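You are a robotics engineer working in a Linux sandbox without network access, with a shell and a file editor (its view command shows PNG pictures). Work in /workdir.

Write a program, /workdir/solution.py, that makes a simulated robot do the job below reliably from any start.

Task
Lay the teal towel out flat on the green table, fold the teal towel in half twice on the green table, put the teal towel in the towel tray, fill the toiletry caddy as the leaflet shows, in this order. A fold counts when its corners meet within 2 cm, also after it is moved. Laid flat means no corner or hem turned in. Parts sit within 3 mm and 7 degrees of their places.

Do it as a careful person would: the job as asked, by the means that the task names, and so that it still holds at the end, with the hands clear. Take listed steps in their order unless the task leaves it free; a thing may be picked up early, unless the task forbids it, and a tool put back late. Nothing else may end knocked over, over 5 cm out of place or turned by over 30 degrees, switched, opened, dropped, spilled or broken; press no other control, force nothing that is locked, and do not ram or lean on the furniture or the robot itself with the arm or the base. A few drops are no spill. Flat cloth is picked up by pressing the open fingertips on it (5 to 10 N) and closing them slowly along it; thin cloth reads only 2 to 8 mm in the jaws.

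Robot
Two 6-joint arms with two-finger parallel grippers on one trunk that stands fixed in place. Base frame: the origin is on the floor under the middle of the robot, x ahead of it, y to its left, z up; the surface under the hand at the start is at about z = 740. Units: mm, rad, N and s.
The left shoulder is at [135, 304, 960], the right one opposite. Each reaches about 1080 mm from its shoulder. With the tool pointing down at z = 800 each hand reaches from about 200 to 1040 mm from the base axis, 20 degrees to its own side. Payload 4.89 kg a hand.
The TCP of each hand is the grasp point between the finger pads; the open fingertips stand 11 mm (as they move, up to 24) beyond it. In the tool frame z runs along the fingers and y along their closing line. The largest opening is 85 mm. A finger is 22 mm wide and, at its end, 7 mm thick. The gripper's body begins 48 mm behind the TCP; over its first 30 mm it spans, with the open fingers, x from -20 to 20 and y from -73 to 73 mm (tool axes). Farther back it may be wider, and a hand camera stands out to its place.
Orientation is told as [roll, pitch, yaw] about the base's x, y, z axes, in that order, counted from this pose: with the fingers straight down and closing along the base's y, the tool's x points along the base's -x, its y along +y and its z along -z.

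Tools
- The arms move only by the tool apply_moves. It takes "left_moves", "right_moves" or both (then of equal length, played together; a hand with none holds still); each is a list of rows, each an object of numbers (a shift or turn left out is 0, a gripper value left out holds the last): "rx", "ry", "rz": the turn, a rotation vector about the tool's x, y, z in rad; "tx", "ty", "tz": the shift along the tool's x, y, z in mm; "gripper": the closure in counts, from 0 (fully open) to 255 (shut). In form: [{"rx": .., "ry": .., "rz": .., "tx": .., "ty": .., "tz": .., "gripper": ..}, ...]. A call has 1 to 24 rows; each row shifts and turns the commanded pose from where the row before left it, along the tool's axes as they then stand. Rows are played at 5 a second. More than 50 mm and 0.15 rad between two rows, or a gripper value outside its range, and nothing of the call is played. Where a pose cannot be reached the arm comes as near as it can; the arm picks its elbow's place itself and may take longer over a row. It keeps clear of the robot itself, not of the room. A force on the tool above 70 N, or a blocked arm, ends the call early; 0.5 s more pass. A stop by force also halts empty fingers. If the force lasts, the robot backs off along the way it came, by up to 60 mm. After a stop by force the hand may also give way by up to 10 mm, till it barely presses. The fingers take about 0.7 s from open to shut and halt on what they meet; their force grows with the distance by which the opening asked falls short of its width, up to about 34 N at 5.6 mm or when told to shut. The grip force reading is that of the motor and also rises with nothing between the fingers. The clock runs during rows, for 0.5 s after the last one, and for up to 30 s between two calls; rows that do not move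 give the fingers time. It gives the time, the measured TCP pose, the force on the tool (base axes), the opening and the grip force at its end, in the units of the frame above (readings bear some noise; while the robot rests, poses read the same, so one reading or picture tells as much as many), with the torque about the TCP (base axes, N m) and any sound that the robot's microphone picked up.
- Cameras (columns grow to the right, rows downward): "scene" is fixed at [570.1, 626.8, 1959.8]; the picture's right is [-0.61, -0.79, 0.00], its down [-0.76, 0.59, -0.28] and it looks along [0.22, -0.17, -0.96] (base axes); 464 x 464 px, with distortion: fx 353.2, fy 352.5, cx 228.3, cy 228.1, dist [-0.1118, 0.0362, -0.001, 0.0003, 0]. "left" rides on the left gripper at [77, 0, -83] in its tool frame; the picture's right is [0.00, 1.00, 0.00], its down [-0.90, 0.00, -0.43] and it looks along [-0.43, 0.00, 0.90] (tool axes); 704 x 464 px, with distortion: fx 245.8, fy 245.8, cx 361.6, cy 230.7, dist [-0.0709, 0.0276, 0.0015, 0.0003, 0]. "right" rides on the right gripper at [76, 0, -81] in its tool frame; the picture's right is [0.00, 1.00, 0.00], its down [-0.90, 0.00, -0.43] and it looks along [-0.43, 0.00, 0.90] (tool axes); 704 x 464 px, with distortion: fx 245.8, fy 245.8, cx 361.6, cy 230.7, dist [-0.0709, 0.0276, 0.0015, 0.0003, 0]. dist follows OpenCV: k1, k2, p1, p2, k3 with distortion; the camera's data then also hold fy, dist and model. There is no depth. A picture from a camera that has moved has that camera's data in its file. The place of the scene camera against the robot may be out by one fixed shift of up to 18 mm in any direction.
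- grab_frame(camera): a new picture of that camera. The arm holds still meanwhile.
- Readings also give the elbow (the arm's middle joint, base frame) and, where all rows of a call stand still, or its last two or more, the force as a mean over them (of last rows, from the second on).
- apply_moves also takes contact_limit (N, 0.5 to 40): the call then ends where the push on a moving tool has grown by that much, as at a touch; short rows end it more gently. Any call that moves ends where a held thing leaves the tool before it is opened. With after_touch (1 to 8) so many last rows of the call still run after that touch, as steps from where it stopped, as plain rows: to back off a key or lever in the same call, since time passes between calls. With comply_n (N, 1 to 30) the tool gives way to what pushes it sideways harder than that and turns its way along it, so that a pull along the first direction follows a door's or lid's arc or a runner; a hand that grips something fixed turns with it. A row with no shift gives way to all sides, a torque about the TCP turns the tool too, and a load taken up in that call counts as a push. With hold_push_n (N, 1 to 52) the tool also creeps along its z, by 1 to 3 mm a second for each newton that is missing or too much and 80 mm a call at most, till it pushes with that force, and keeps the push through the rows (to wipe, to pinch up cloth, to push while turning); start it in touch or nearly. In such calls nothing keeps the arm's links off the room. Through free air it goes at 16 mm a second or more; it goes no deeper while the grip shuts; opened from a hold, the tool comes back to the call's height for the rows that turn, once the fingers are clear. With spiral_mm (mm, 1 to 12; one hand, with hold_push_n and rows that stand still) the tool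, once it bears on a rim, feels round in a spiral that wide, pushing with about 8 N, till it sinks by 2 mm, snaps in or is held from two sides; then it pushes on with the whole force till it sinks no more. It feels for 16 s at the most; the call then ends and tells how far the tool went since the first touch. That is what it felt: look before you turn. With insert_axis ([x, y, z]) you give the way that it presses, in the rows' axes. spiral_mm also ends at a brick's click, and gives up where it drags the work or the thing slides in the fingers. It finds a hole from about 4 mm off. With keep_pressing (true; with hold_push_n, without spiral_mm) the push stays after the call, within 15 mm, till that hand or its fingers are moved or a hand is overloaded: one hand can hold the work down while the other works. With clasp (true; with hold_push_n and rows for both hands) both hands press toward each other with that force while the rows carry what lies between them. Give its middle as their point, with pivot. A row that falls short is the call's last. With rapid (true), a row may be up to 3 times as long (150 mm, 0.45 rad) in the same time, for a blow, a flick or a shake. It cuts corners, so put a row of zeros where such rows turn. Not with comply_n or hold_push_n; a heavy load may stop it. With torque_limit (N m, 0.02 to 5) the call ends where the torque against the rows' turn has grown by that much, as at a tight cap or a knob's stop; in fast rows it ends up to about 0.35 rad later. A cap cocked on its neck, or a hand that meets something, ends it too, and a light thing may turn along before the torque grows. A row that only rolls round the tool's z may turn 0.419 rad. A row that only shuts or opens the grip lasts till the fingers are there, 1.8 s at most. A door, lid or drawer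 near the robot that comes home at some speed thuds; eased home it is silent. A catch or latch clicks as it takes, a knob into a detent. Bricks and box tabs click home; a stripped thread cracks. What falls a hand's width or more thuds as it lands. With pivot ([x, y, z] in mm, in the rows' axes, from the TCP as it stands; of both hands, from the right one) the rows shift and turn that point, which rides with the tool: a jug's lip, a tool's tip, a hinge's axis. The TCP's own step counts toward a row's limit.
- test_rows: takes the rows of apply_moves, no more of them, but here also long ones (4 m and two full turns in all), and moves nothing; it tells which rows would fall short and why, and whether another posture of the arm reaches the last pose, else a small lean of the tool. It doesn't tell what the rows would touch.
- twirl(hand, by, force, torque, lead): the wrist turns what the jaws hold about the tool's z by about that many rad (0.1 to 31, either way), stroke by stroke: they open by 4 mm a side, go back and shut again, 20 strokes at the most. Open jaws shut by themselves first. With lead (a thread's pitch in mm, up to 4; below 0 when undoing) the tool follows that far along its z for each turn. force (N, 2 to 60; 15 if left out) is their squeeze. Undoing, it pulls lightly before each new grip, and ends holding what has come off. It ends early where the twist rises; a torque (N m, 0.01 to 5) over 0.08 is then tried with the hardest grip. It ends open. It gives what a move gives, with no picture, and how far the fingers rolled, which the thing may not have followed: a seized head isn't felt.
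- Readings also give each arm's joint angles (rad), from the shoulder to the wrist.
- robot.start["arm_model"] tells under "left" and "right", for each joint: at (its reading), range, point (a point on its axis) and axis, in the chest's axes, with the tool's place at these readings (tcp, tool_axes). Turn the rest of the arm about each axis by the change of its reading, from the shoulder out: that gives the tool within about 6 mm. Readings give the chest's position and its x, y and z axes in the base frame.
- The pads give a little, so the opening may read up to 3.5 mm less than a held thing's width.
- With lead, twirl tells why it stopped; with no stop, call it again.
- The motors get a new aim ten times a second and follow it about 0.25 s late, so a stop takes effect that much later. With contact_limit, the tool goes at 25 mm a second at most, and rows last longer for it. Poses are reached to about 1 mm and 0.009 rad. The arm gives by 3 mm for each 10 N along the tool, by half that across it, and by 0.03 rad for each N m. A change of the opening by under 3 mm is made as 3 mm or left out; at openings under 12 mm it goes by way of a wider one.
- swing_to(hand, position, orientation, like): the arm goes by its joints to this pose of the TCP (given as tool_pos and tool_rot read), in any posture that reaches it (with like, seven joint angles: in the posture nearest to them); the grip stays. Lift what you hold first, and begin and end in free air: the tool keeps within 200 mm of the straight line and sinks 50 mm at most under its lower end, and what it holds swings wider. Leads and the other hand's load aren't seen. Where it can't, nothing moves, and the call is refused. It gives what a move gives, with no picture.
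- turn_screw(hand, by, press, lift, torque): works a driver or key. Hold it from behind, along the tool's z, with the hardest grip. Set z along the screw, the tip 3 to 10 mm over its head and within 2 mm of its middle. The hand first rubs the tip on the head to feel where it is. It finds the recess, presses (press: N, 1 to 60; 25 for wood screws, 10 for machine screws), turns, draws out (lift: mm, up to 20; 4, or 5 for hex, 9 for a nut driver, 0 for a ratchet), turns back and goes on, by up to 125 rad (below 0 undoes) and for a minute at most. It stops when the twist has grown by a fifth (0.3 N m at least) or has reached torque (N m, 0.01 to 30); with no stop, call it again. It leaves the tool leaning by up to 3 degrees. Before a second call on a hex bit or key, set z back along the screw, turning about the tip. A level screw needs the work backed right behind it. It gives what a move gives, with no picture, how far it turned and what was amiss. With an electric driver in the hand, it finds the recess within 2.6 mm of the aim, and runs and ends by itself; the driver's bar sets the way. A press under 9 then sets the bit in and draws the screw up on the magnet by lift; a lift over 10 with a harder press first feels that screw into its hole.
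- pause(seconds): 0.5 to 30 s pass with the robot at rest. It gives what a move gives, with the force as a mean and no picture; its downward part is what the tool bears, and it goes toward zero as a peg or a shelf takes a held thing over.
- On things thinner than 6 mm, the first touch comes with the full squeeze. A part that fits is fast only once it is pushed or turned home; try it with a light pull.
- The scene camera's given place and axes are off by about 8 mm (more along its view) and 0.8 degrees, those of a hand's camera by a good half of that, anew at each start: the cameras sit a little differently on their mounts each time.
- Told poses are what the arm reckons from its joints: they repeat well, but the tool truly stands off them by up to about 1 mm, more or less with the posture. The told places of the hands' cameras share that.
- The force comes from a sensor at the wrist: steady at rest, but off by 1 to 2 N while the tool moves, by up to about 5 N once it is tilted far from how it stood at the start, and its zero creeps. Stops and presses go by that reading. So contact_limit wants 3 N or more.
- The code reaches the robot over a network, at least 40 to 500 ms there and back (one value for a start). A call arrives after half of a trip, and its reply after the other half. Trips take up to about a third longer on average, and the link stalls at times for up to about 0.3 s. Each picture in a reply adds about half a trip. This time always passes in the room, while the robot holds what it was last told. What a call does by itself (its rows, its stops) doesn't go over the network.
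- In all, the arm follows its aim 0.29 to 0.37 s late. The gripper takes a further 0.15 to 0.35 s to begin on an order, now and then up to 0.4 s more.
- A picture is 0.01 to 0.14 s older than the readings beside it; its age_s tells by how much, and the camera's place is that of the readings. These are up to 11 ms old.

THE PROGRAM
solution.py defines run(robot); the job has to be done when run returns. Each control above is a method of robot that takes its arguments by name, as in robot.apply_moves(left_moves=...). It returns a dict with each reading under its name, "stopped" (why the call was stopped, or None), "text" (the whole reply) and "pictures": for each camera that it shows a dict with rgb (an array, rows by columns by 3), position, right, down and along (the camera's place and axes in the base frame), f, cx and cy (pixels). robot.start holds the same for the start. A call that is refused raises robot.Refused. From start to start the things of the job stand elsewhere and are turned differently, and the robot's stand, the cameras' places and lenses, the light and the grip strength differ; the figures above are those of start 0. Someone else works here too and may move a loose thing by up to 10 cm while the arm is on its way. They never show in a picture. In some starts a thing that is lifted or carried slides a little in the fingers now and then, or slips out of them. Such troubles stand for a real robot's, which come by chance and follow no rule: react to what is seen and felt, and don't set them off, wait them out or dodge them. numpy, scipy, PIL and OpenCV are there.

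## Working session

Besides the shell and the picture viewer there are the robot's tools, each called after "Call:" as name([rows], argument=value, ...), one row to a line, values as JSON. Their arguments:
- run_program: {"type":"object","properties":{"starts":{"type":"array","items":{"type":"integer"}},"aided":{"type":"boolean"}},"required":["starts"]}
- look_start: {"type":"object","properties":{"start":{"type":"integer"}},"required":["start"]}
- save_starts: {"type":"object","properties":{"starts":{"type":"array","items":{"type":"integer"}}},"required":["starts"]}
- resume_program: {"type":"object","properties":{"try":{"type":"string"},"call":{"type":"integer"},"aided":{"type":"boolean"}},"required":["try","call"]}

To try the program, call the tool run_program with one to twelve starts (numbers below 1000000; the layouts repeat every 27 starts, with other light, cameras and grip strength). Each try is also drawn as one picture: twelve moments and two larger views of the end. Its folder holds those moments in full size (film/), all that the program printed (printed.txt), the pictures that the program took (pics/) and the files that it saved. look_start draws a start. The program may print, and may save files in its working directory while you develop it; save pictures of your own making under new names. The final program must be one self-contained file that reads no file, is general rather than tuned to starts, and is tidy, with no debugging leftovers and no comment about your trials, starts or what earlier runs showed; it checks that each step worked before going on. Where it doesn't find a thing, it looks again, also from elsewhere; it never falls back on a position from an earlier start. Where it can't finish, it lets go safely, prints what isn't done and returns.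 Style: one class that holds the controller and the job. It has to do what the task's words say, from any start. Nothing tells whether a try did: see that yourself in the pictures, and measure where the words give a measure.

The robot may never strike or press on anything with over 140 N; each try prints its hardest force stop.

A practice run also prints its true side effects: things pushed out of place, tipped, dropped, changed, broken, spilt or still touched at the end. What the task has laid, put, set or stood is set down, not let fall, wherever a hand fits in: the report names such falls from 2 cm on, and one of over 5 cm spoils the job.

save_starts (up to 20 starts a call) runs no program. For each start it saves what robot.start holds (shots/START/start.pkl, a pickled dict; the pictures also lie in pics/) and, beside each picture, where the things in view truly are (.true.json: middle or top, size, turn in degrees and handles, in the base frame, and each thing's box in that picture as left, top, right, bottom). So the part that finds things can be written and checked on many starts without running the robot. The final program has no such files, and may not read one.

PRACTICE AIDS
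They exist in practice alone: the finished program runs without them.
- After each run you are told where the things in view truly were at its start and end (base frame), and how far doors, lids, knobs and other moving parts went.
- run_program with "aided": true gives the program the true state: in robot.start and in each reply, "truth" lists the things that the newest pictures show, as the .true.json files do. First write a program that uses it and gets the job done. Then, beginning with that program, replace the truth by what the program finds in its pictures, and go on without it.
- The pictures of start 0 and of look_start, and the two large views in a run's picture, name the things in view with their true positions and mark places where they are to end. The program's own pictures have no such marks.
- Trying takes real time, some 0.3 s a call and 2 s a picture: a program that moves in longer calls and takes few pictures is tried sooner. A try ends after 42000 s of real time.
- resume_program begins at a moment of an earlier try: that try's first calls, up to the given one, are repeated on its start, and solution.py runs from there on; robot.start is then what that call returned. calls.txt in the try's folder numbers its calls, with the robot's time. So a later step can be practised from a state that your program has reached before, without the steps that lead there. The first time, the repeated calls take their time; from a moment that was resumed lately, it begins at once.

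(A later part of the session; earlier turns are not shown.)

```bash
cd /workdir; ls; wc -l src/*.py; ls runs | tail -30
```

```text
__pycache__
dev
pics
runs
shots
solution.py
src
src_027
src_029
start0
  329 src/00_head.py
   71 src/10_motion.py
  149 src/20_see.py
  443 src/30_towel.py
   40 src/35_job.py
  297 src/40_caddy.py
    4 src/90_run.py
 1333 total
027_start1
027_start12
027_start13
027_start2
027_start22
027_start5
028_start0
029_start1
029_start12
029_start13
029_start15
029_start16
029_start2
029_start20
029_start22
029_start26
029_start5
029_start9
030_start0
030_start1
030_start12
030_start13
030_start15
030_start16
030_start2
030_start20
030_start22
030_start5
030_start7
030_start9
```

```bash
cd /workdir; cat src/00_head.py src/10_motion.py
```

```text
"""Lay a towel flat, fold it twice, put it in its tray and fill a toiletry caddy.

Lengths are in mm and angles in rad. Towel work is planned in table coordinates (u, v):
u runs along the near edge toward the tray, v runs into the table from that edge.
"""
import itertools
import math
from collections import namedtuple

import cv2
import numpy as np
from scipy import ndimage, optimize
from scipy.spatial.transform import Rotation

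PI = math.pi
UP = np.array([0.0, 0.0, 1.0])

# Robot
HANDS = ('left', 'right')
TOOL_DOWN = np.diag([-1.0, 1.0, -1.0])
ARM_BASE = {'left': np.array([60.0, 420.0, 960.0]), 'right': np.array([60.0, -420.0, 960.0])}
MAX_STRETCH = 812.0
MAX_WRIST = 2.9
TIP = 24.0

# Colours as log(R/G), log(B/G), log(G), each relative to the table top
PALETTE = {
    'table': (0, 0, -.1), 'teal': (-.39, .11, -.4), 'board': (.23, -.11, -.1), 'wood': (.33, -.28, 0),
    'dark wood': (.38, -.38, -.8), 'white': (.12, .1, .3), 'grey': (.1, .05, -.5), 'green': (-.27, -.24, -.45),
    'pink': (.53, .22, -.3), 'blue': (-.33, .5, -.5), 'orange': (.6, -.62, -.3), 'lavender': (.24, .38, 0),
    'yellow': (.27, -1, .1), 'terracotta': (.52, -.15, -.25), 'brown': (.41, -.13, -.68)}

# Towel and tray
TOWEL_WIDTH = 295.0
TOWEL_LENGTH = 410.0
LAYER = 5.0
INSET = 16.0
OVERHANG = 27.0
FOLDED_SIZES = {1: (300.0, 205.0), 2: (208.0, 153.0)}
WHOLE_LANE = (-20, 230), 420, 1
TRAY_INSIDE = (228.0, 288.0)
TRAY_HEIGHT = 28.0
MAP_PITCH = 1.5
MAP = np.stack(np.meshgrid(np.arange(-360, 640, MAP_PITCH), np.arange(-90, 600, MAP_PITCH)), -1)

# inward: the direction that halves the corner; flaw: how far it is from a sharp right angle between straight edges
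Corner = namedtuple('Corner', 'point inward flaw')
Shape = namedtuple('Shape', 'line corners area')

# Caddy: x runs from the leaflet's left to its right, y from front to back
BOARD_HEIGHT = 9.0
CADDY_SIZE = (200.0, 122.0)
CADDY_HEIGHT = 20.0
POCKET_DEPTH = 10.0
POCKET_PLAY = 1.2
BOTTLE_WIDTH = 30.0
BOTTLE_BODY = 62.0
LABEL_HALF_ANGLE = 1.34

# top: diameter or sides of the top face; foot: the same of what enters a pocket;
# hold: how far the fingertips reach down from the top; seat: height of the foot over the pocket's floor
Part = namedtuple('Part', 'name colour top foot height hold place seat')
PARTS = (
    Part('shampoo', 'green', (22,), (30,), 77, 12, (-72, 35), 0),
    Part('conditioner', 'pink', (22,), (30,), 77, 12, (-24, 35), 0),
    Part('shower gel', 'blue', (22,), (30,), 77, 12, (24, 35), 0),
    Part('body lotion', 'orange', (22,), (30,), 77, 12, (72, 35), 0),
    Part('lip balm tin', 'yellow', (34,), (34,), 23, 8, (72, -27), 0),
    Part('cotton bud pot', 'terracotta', (40,), (40,), 50, 18, (14, -27), 0),
    Part('soap dish', 'white', (58, 46), (58, 46), 20, 6.5, (-60, -27), 0),
    Part('pot lid', 'brown', (42,), None, 17, 7, (14, -27), 43),
    Part('soap', 'lavender', (44, 32), None, 15.5, 4.5, (-60, -27), 12.5))
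BOTTLES = PARTS[:4]


# ---------------------------------------------------------------- geometry

def wrap(angle, period=2 * PI):
    return (angle + period / 2) % period - period / 2


def unit(angle):
    return np.stack([np.cos(angle), np.sin(angle)], -1)


def bearing(vector):
    return math.atan2(vector[1], vector[0])


def norm(vectors):
    return np.linalg.norm(vectors, axis=-1)


def turned(points, angle):
    cos, sin = math.cos(angle), math.sin(angle)
    return np.asarray(points, float) @ np.array([[cos, sin], [-sin, cos]])


def placed(spot, points):
    """Points given in the axes of a spot (x, y, turn), in the axes that the spot is given in."""
    return spot[:2] + turned(points, spot[2])


def raised(points, z):
    points = np.asarray(points, float)
    return np.concatenate([points, np.broadcast_to(z, points.shape[:-1])[..., None]], -1)


def grid(centre, half, pitch):
    steps = np.arange(-half, half + pitch / 2, pitch)
    return np.stack(np.meshgrid(steps, steps), -1) + centre


def outline(size, count=32):
    """Points and outward normals of a circle (one size) or a rectangle (two), about the origin."""
    if len(size) == 1:
        normals = unit(np.arange(count) * 2 * PI / count)
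        return normals * size[0] / 2, normals
    normals = np.repeat(unit(np.arange(4) * PI / 2), count // 4, 0)
    sideways = np.tile(np.linspace(-.7, .7, count // 4), 4)[:, None] * turned(normals, PI / 2)
    return (normals + sideways) * size / 2, normals


def outside(points, size):
    """How far points lie outside a circle or rectangle about the origin; negative within."""
    if len(size) == 1:
        return norm(points) - size[0] / 2
    return (np.abs(points) - np.divide(size, 2)).max(-1)


def fingertip(opening):
    """How far the fingertips stand beyond the TCP."""
    return np.interp(opening, (23, 44, 58, 85), (24.3, 22.4, 19.8, 11.4))


def attitude(yaw, lean=(0, 0)):
    """Tool axes for a yaw and a lean (a level vector: where the fingers tilt to, and by how much)."""
    turn = Rotation.from_rotvec([lean[1], -lean[0], 0]) * Rotation.from_rotvec([0, 0, yaw])
    return turn.as_matrix() @ TOOL_DOWN


def posture(hand, position, axes):
    """Stretch of the arm, the bearing of its first joint and the turn of its last one for a tool pose."""
    wrist = position - 242 * axes[:, 2] - ARM_BASE[hand]
    radius = math.sqrt(max(wrist[0] ** 2 + wrist[1] ** 2 - 134 ** 2, 1))
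    swing = bearing(wrist) + math.atan2(134, radius) * (1 if hand == 'left' else -1)
    ahead = raised(unit(swing), 0)
    link = np.cross(axes[:, 2], np.cross(UP, ahead))
    link /= norm(link)
    turn = math.atan2(np.cross(link, axes[:, 0]) @ axes[:, 2], -link @ axes[:, 0])
    return math.hypot(radius - 100 * link @ ahead, wrist[2] - 100 * link[2]), swing, turn


def coordinates(hand, position, axes):
    """A pose as position, yaw and lean, the yaw unwrapped so that blending stays in the wrist's range."""
    level = norm(axes[:2, 2])
    lean = axes[:2, 2] * math.atan2(level, -axes[2, 2]) / max(level, 1e-9)
    spin = (attitude(0, lean) @ TOOL_DOWN).T @ axes @ TOOL_DOWN
    yaw = sum(posture(hand, position, axes)[1:])
    return np.r_[position, yaw + wrap(bearing(spin[:, 0]) - yaw), lean]


def azimuth(hand, point):
    return bearing(point[:2] - ARM_BASE[hand][:2])


def distance(hand, point):
    return norm(point[..., :2] - ARM_BASE[hand][:2])


def within_reach(hand, position, axes):
    """The pose, drawn toward the arm's base as far as the arm's length asks."""
    while posture(hand, position, axes)[0] > MAX_STRETCH + 2 and distance(hand, position) > 300:
        position = position - raised(2 * unit(azimuth(hand, position)), 0)
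    return position, axes


def aim(hand, tip, yaw, toward, lean=0.0):
    """The pose with the fingertips at a point that leans toward a bearing no more than it has to."""
    for lean in np.arange(lean, max(lean + .01, 1.3), .02):
        axes = attitude(yaw, lean * unit(toward))
        position = tip - TIP * axes[:, 2]
        if posture(hand, position, axes)[0] < MAX_STRETCH:
            break
    return position, axes


def outward(hand, tip, lean=0.0, roll=0.0):
    """The pose that reaches farthest: leaning away from the arm's base, the camera on top unless rolled."""
    for aside in np.arange(.08, .5, .02):
        toward = azimuth(hand, tip) + (-aside if hand == 'left' else aside)
        pose = aim(hand, tip, toward + PI + roll, toward, lean)
        if abs(posture(hand, *pose)[2]) < MAX_WRIST + .04:
            break
    return pose


# ---------------------------------------------------------------- pictures

def remounted(view, error):
    """The view with its camera shifted and turned by a mount error, in the camera's own axes."""
    position, axes = view['told']
    return dict(view, position=position + error[:3] @ axes, axes=Rotation.from_rotvec(error[3:]).as_matrix() @ axes)


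def project(view, points):
    local = (points - view['position']) @ view['axes'].T
    depth = np.maximum(local[..., 2], 1e-3)
    x, y = local[..., 0] / depth, local[..., 1] / depth
    k1, k2, p1, p2, k3 = view['dist']
    r2 = x * x + y * y
    gain = 1 + k1 * r2 + k2 * r2 ** 2 + k3 * r2 ** 3
    pixels = np.stack([view['cx'] + view['f'] * (x * gain + 2 * p1 * x * y + p2 * (r2 + 2 * x * x)),
                       view['cy'] + view['fy'] * (y * gain + 2 * p2 * x * y + p1 * (r2 + 2 * y * y))], -1)
    return np.where(r2[..., None] < 4, pixels, -1e4)


def sample(view, image, points):
    """An image's values where points (rows by columns by 3) appear; NaN where they are out of sight."""
    return cv2.remap(image, project(view, points).astype(np.float32), None, cv2.INTER_LINEAR,
                     borderMode=cv2.BORDER_CONSTANT, borderValue=(np.nan,) * 4)


def share(views, colours, points):
    """In what share of the views that see them the points have one of these colours."""
    wanted = [list(PALETTE).index(colour) for colour in colours]
    seen = np.array([sample(view, np.where(view['hidden'], np.nan, np.isin(view['label'], wanted)).astype(np.float32),
                            points) for view in views])
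    return np.nansum(seen, 0) / np.maximum(np.isfinite(seen).sum(0), 1)


def find_edges(view, points, normals, reach, rising):
    """Search across an outline for its edge; gives which points have one, its pixels and its pixel normals."""
    steps = np.arange(-reach - .5, reach + .6, .25)
    profiles = sample(view, view['contrast'], points[:, None] + steps[:, None] * normals[:, None])
    slopes = ndimage.gaussian_filter1d(np.nan_to_num(profiles), 2, axis=1, order=1, mode='nearest') * 4
    strength = slopes[..., 0] if rising else norm(slopes)
    rows, best = np.arange(len(points)), strength[:, 2:-2].argmax(1) + 2
    before, peak, after = (strength[rows, best + shift] for shift in (-1, 0, 1))
    found = np.isfinite(profiles).all((1, 2)) & (peak >= np.maximum(before, after)) & (peak > (2 if rising else 5))
    offsets = steps[best] + .125 * np.clip((before - after) / (before - 2 * peak + after - 1e-9), -1, 1)
    edge = (points + offsets[:, None] * normals)[found]
    pixels = project(view, edge)
    across = turned(project(view, edge + .1 * np.cross(normals[found], UP)) - pixels, PI / 2)
    return found, pixels, across / norm(across)[:, None]


def fit_outline(views, model, guess, slack, reaches, rising=False, far_side=False, mount=False):
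    """Fit model(parameters) -> (points, normals) to the edges in the views.

    slack holds each parameter's expected spread about the guess. With mount, the last six parameters
    are the camera's mount error. Gives the parameters and the share of the outline that agrees.
    """
    def cameras(x):
        return [remounted(view, x[-6:]) for view in views] if mount else views

    def misses(x):
        points = model(x)[0]
        return np.concatenate([((project(view, points[used]) - pixels) * across).sum(1)
                               for view, (used, pixels, across) in zip(cameras(x), edges)])

    fitted = guess = np.array(guess, float)
    for reach in reaches:
        points, normals = model(fitted)
        edges, sought = [], 0
        for view in cameras(fitted):
            sight = points - view['position']
            facing = (sight * normals).sum(1) > -.08 * norm(sight) if far_side else np.ones(len(points), bool)
            used = np.flatnonzero(facing & np.isfinite(sample(view, view['contrast'], points[None])[0, :, 0]))
            if len(used):
                found, pixels, across = find_edges(view, points[used], normals[used], reach, rising)
                edges.append((used[found], pixels, across))
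            else:
                edges.append((used, np.zeros((0, 2)), np.zeros((0, 2))))
            sought += len(used)
        fitted = optimize.least_squares(lambda x: np.r_[misses(x), (x - guess) / slack * .3], fitted, x_scale=slack,
                                        loss='cauchy', f_scale=reach / 3).x
    return fitted, (np.abs(misses(fitted)) < .7).sum() / max(sought, 24)


def flat_model(points, normals):
    """Model of a level outline with the parameters x, y, z, yaw."""
    return lambda x: (raised(turned(points, x[3]) + x[:2], x[2]), raised(turned(normals, x[3]), 0))


def match(area, size, pitch):
    """For each cell, how well an area fills a circle or rectangle there and ends around it, and at what yaw."""
    cells = grid(0, pitch * math.ceil((norm(size) / 2 + 7) / pitch), pitch)
    yaws = np.arange(0, PI, PI / 24) if len(size) == 2 else [0.0]
    scores = []
    for yaw in yaws:
        gap = outside(turned(cells, -yaw), size)
        within, around = gap < -1, (gap > 1.5) & (gap < 6)
        scores.append(cv2.filter2D(area, -1, within / within.sum() - around / around.sum(), borderType=cv2.BORDER_CONSTANT))
    return np.max(scores, 0), np.asarray(yaws)[np.argmax(scores, 0)]


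def largest(mask):
    labels, count = ndimage.label(mask)
    return labels == np.bincount(labels[mask]).argmax() if count else mask


def straight_line(points):
    """A point on the line through some points, its direction from the first to the last, and their scatter."""
    centre = points.mean(0)
    _, spread, axes = np.linalg.svd(points - centre, full_matrices=False)
    return centre, axes[0] * np.sign(axes[0] @ (points[-1] - points[0])), spread[1] / math.sqrt(len(points))


def trace(mask):
    """The outline, the convex corners and the area of the largest patch in a mask over MAP."""
    mask = largest(ndimage.binary_opening(mask))
    if mask.sum() < 1500:
        return None
    columns, rows = max(cv2.findContours(mask.astype(np.uint8), cv2.RETR_EXTERNAL, cv2.CHAIN_APPROX_NONE)[0], key=len)[:, 0].T
    line = ndimage.gaussian_filter1d(MAP[rows, columns], 1, axis=0, mode='wrap')
    run = np.cumsum(norm(line - np.roll(line, 1, 0)))
    line = np.stack([np.interp(np.arange(0, run[-1], 2), run, axis, period=run[-1]) for axis in line.T], -1)
    before, after = line - np.roll(line, 9, 0), np.roll(line, -9, 0) - line
    bend = np.arctan2((turned(before, -PI / 2) * after).sum(1), (before * after).sum(1))
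    corners = []
    for index in np.flatnonzero((bend > .8) & (bend == ndimage.maximum_filter1d(bend, 19, mode='wrap'))):
        (a, along_a, rough_a), (b, along_b, rough_b) = (
            straight_line(line[(index + side * np.arange(4, 24)) % len(line)]) for side in (-1, 1))
        point = a + along_a * np.linalg.lstsq(np.c_[along_a, -along_b], b - a, rcond=None)[0][0]
        blunt = norm(line - point).min()
        flaw = 12 * abs(along_a @ along_b) + 3 * (rough_a + rough_b) + blunt
        corners.append(Corner(point if blunt < 10 else line[index], unit(bearing(along_a + along_b)), flaw))
    return Shape(line, corners, cv2.contourArea(line.astype(np.float32)))


class Housekeeper:
    """Controls the robot and does the job."""

    def __init__(self, robot):
        self.robot = robot
        self.reading = robot.start
        self.mount = {camera: np.zeros(6) for camera in (*HANDS, 'scene')}
        self.tints = dict.fromkeys(self.mount, (0, np.float32([-.13, -.1, 5.2])))
        self.table_z = 740.0
        self.origin = self.heading = self.board = self.caddy = self.tray = None
        self.towel_view = WHOLE_LANE
        self.taken = np.zeros(MAP.shape[:2], bool)
        self.last_seen = {}
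        self.seated = set()

    # ------------------------------------------------------------ moving

    def pose(self, hand):
        rotation = Rotation.from_euler('xyz', self.reading[hand + '_tool_rot'])
        return np.array(self.reading[hand + '_tool_pos'], float), rotation.as_matrix() @ TOOL_DOWN

    def opening(self, hand):
        return self.reading[hand + '_opening']

    def play(self, rows, **options):
        """Play rows, given by hand; False if a call was stopped."""
        for first in range(0, len(next(iter(rows.values()))), 24):
            moves = {hand + '_moves': rows[hand][first:first + 24] for hand in rows}
            self.reading = self.robot.apply_moves(**moves, **options)
            if self.reading['stopped']:
                return False
        return True

    def move(self, *stations, step=45.0, opening=None, rest=1, **options):
        """Go through stations, each a dict of hand: (position, axes); False if stopped on the way."""
        rows = {hand: [] for hand in stations[0]}
        at = {hand: self.pose(hand) for hand in rows}
        grip = {} if opening is None else {'gripper': round((85 - opening) * 3)}
        for station in stations:
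            legs = {hand: (coordinates(hand, *at[hand]), coordinates(hand, *within_reach(hand, *station[hand]))) for hand in rows}
            count = max(math.ceil(max(norm(b[:3] - a[:3]) / step, norm(b[3:] - a[3:]) / .14, .1)) for a, b in legs.values())
            for hand, (a, b) in legs.items():
                for blend in np.linspace(a, b, count + 1)[1:]:
                    position, axes = at[hand]
                    at[hand] = blend[:3], attitude(blend[3], blend[4:])
                    change = np.r_[(blend[:3] - position) @ axes, Rotation.from_matrix(axes.T @ at[hand][1]).as_rotvec()]
                    rows[hand].append(dict(zip(('tx', 'ty', 'tz', 'rx', 'ry', 'rz'), change.tolist()), **grip))
        return self.play({hand: rows[hand] + [{}] * rest for hand in rows}, **options)

    def shift(self, hands, offset, **options):
        return self.move({hand: (self.pose(hand)[0] + offset, self.pose(hand)[1]) for hand in hands}, **options)

    def set_fingers(self, hands, opening):
        self.play({hand: [{'gripper': round((85 - opening) * 3)}] for hand in hands})

    def go(self, position, axes, **options):
        return self.move({'left': (position, axes)}, **options)

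    def park(self, hand):
        """Raise a hand and take it back beside the robot."""
        position, axes = self.pose(hand)
        home = raised(ARM_BASE[hand][:2] + (380, 100 if hand == 'left' else 0), self.table_z + 330)
        inward = (home - position) * (1, 1, 0) * .1
        self.move({hand: (raised((position + inward)[:2], max(position[2], self.table_z + 220)), axes)},
                  {hand: (home, attitude(0 if hand == 'left' else 1.5))}, opening=85, rest=0)

    def can_turn_to(self, xy, yaw):
        """Whether the left wrist reaches this yaw with the tool upright."""
        return abs(posture('left', raised(xy, 900), attitude(yaw))[2]) < MAX_WRIST
```

```bash
cd /workdir; cat src/20_see.py
```

```text
    # ------------------------------------------------------------ looking

    def world(self, uv, height=0.0):
        """Base-frame points from table coordinates and a height over the table."""
        return raised(self.origin + turned(np.multiply(uv, (1, -1)), self.heading), self.table_z + np.asarray(height))

    def on_table(self, points):
        return turned(np.asarray(points)[..., :2] - self.origin, -self.heading) * (1, -1)

    def look(self, camera='left', load=None):
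        picture = self.robot.grab_frame(camera=camera)['pictures'][camera]
        told = picture['position'], np.array([picture['right'], picture['down'], picture['along']])
        view = remounted(dict(picture, told=told), self.mount[camera])
        view['hidden'] = self.gripper_mask(camera, view, load)
        rgb = cv2.GaussianBlur(picture['rgb'].astype(np.float32), (0, 0), .7)
        tint = np.log(rgb + 6) @ np.float32([[1, 0, 0], [-1, -1, 1], [0, 1, 0]])
        tint -= self.table_tint(camera, view, tint)
        view['label'] = np.argmin([norm((tint - np.float32(colour)) * np.float32([1, 1, .22])) for colour in PALETTE.values()], 0)
        tint[view['hidden']] = rgb[view['hidden']] = np.nan
        view['tint'] = tint
        view['contrast'] = rgb @ np.float32([[1, .3, 1, 0], [0, .3, -1, -1], [-.5, .3, 0, 1]])
        return view

    def table_tint(self, camera, view, tint):
        """The commonest greenish tint at the table's height, from the camera's widest view so far."""
        seen = sample(view, tint, raised(grid((900, 200), 1100, 30), self.table_z)).reshape(-1, 3)
        seen = seen[(seen[:, 0] + seen[:, 1] < -.07) & (np.abs(seen[:, 0] - seen[:, 1]) < .4) & (seen[:, 2] > 4.6)]
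        alike = norm(seen[:, None, :2] - seen[:, :2]) < .035
        if len(seen) and alike.sum(1).max() > self.tints[camera][0]:
            self.tints[camera] = alike.sum(1).max(), np.median(seen[alike[alike.sum(1).argmax()]], 0)
        return self.tints[camera][1]

    def gripper_mask(self, camera, view, load):
        """The pixels of a hand's camera that its own fingers and palm hide, and a part that it holds."""
        mask = np.zeros(view['rgb'].shape[:2], np.uint8)
        if camera in HANDS:
            position, axes = self.pose(camera)
            margin = 2 if self.mount[camera].any() else 8
            inner, tip = self.opening(camera) / 2, fingertip(self.opening(camera))
            finger = np.array([(inner - margin, tip + margin), (inner + 10 + margin, tip + margin),
                               (inner - margin, tip - 45), (inner + 40 + margin, tip - 46), (85, -62), (25, -62)])
            bodies = [[(x, y, z) for y, z in profile for x in (-12 - margin, 14 + margin)]
                      for profile in (finger, finger * (-1, 1), [(-45, -46), (45, -46), (-45, -62), (45, -62)])]
            if load:
                rim = outline([norm(load.foot or load.top) + 6])[0]
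                bodies.append(np.vstack([raised(rim, tip - load.hold + depth) for depth in (-4, load.height + 4)]))
            for body in bodies:
                pixels = project(view, position + body @ axes.T)
                cv2.fillConvexPoly(mask, cv2.convexHull(pixels[pixels[:, 0] > -5e3].astype(np.int32)), 1)
        return mask > 0

    def look_at(self, target, span, turn, lean=0.0, hand='left'):
        """A picture from a hand a span away from a target; turn is the wrist's, lean is away from the camera."""
        yaw = azimuth(hand, target) + (.2 if hand == 'left' else -.2) + turn
        axes = attitude(yaw, -lean * unit(yaw + PI * (abs(turn) < 2)))
        position = target - axes @ (np.array([-.2, 0, .98]) * span + (77, 0, -83))
        self.move({hand: (position, axes)}, opening=85, rest=2)
        return self.look(hand)

    def find_table(self):
        """Set table coordinates from the scene camera."""
        for _ in range(3):
            for hand in HANDS:
                self.park(hand)
            view = self.look('scene')
            cells = grid((900, 200), 1100, 5)
            tint = sample(view, view['tint'], raised(cells, self.table_z))
            top = largest(ndimage.binary_opening((norm(tint[..., :2]) < .06) & (np.abs(tint[..., 2]) < .6), iterations=2))
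            if not top.any():
                continue
            centre, sides, degrees = cv2.minAreaRect(cells[top].astype(np.float32))
            if min(sides) > 500:
                inward = math.radians(degrees + 90 * (sides[0] > sides[1]))
                inward += PI * (unit(inward) @ centre < 0)
                self.heading = wrap(inward + PI / 2)
                self.origin = centre - unit(inward) * min(sides) / 2
                return view
        raise RuntimeError('the table was not found')

    def table_patch(self, view, side):
        """The middle of the wooden thing that stands on one side of the table's near half (+1: toward u)."""
        cells = grid((side * 330, 310), 300, 5)
        wooden = share([view], ('board', 'wood', 'dark wood', 'orange'), self.world(cells, 10)) > .5
        labels, count = ndimage.label(ndimage.binary_opening(ndimage.binary_closing(wooden, iterations=2), iterations=4))
        if not count:
            return np.array([side * 330.0, 210.0])
        return cells[labels == np.bincount(labels[labels > 0]).argmax()].mean(0)

    # ------------------------------------------------------------ the caddy's place, and the camera's

    def caddy_outline(self):
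        """Edges of the caddy's top that are in the open, with normals that point onto the wood."""
        points, normals = outline(CADDY_SIZE, 48)
        edges = [(points, -normals)]
        for part in PARTS:
            if part.foot and part not in self.seated:
                points, normals = outline(np.add(part.foot, POCKET_PLAY))
                edges.append((points + part.place, normals))
        return tuple(np.vstack(column) for column in zip(*edges))

    def search_caddy(self, view):
        """The caddy's rough x, y, z, yaw in one view, wherever and however it stands."""
        top = self.table_z + BOARD_HEIGHT + CADDY_HEIGHT
        cells = grid(view['position'][:2], 360, 2)
        slopes = np.gradient(sample(view, view['contrast'], raised(cells, top))[..., 0])[::-1]
        slopes = [cv2.GaussianBlur(np.nan_to_num(slope / (np.hypot(*slopes) + 4)), (0, 0), 1) for slope in slopes]
        points, normals = self.caddy_outline()
        best = -1, None
        for yaw in np.arange(-PI, PI, PI / 60):
            columns, rows = np.round(turned(points, yaw) / 2).astype(int).T + 60
            score = 0
            for slope, weights in zip(slopes, turned(normals, yaw).T):
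                kernel = np.zeros((121, 121), np.float32)
                np.add.at(kernel, (rows, columns), weights / len(points))
                score = score + cv2.filter2D(slope, -1, kernel, borderType=cv2.BORDER_CONSTANT)
            if score.max() > best[0]:
                best = score.max(), np.r_[cells.reshape(-1, 2)[score.argmax()], top, yaw]
        return best[1]

    def calibrate(self, hand):
        """Look at the caddy from several sides, and fit its place together with the hand camera's mount error."""
        model = flat_model(*self.caddy_outline())
        for offset in ((0, 60), (0, 160), (-120, 60), (0, -40)):
            view = self.look_at(self.world(self.board + offset), 330, PI / 2, hand=hand)
            caddy, agreement = fit_outline([view], model, self.search_caddy(view), (9, 9, 9, .1), (5, 3, 2), rising=True)
            if agreement < .5:
                continue
            views = [view] + [self.look_at(caddy[:3], 210, turn, lean, hand)
                              for turn, lean in ((2.5, 0), (.5, 0), (.5, .5), (-1.3, .5), (-1.7, 0))]
            fitted, agreement = fit_outline(views, model, np.r_[caddy, np.zeros(6)], (9, 9, 9, .1, 9, 9, 9, .02, .02, .02),
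                                            (9, 9, 5, 3, 2, 1.5), rising=True, mount=True)
            if agreement > .6:
                self.caddy, self.mount[hand] = fitted[:4], fitted[4:]
                self.table_z = self.caddy[2] - CADDY_HEIGHT - BOARD_HEIGHT
                return
        raise RuntimeError('the caddy was not found')

    def track_caddy(self, views):
        """Update the caddy's place from views of it; False if it is not to be seen."""
        model = flat_model(*self.caddy_outline())
        for search in (False, True):
            guess = self.search_caddy(views[-1]) if search else self.caddy.copy()
            guess[2] = self.table_z + BOARD_HEIGHT + CADDY_HEIGHT
            fitted, agreement = fit_outline(views, model, guess, (5, 5, .1, .05), (3, 2, 1.2), rising=True)
            if agreement > .4:
                self.caddy = fitted
                return True
        return False
```

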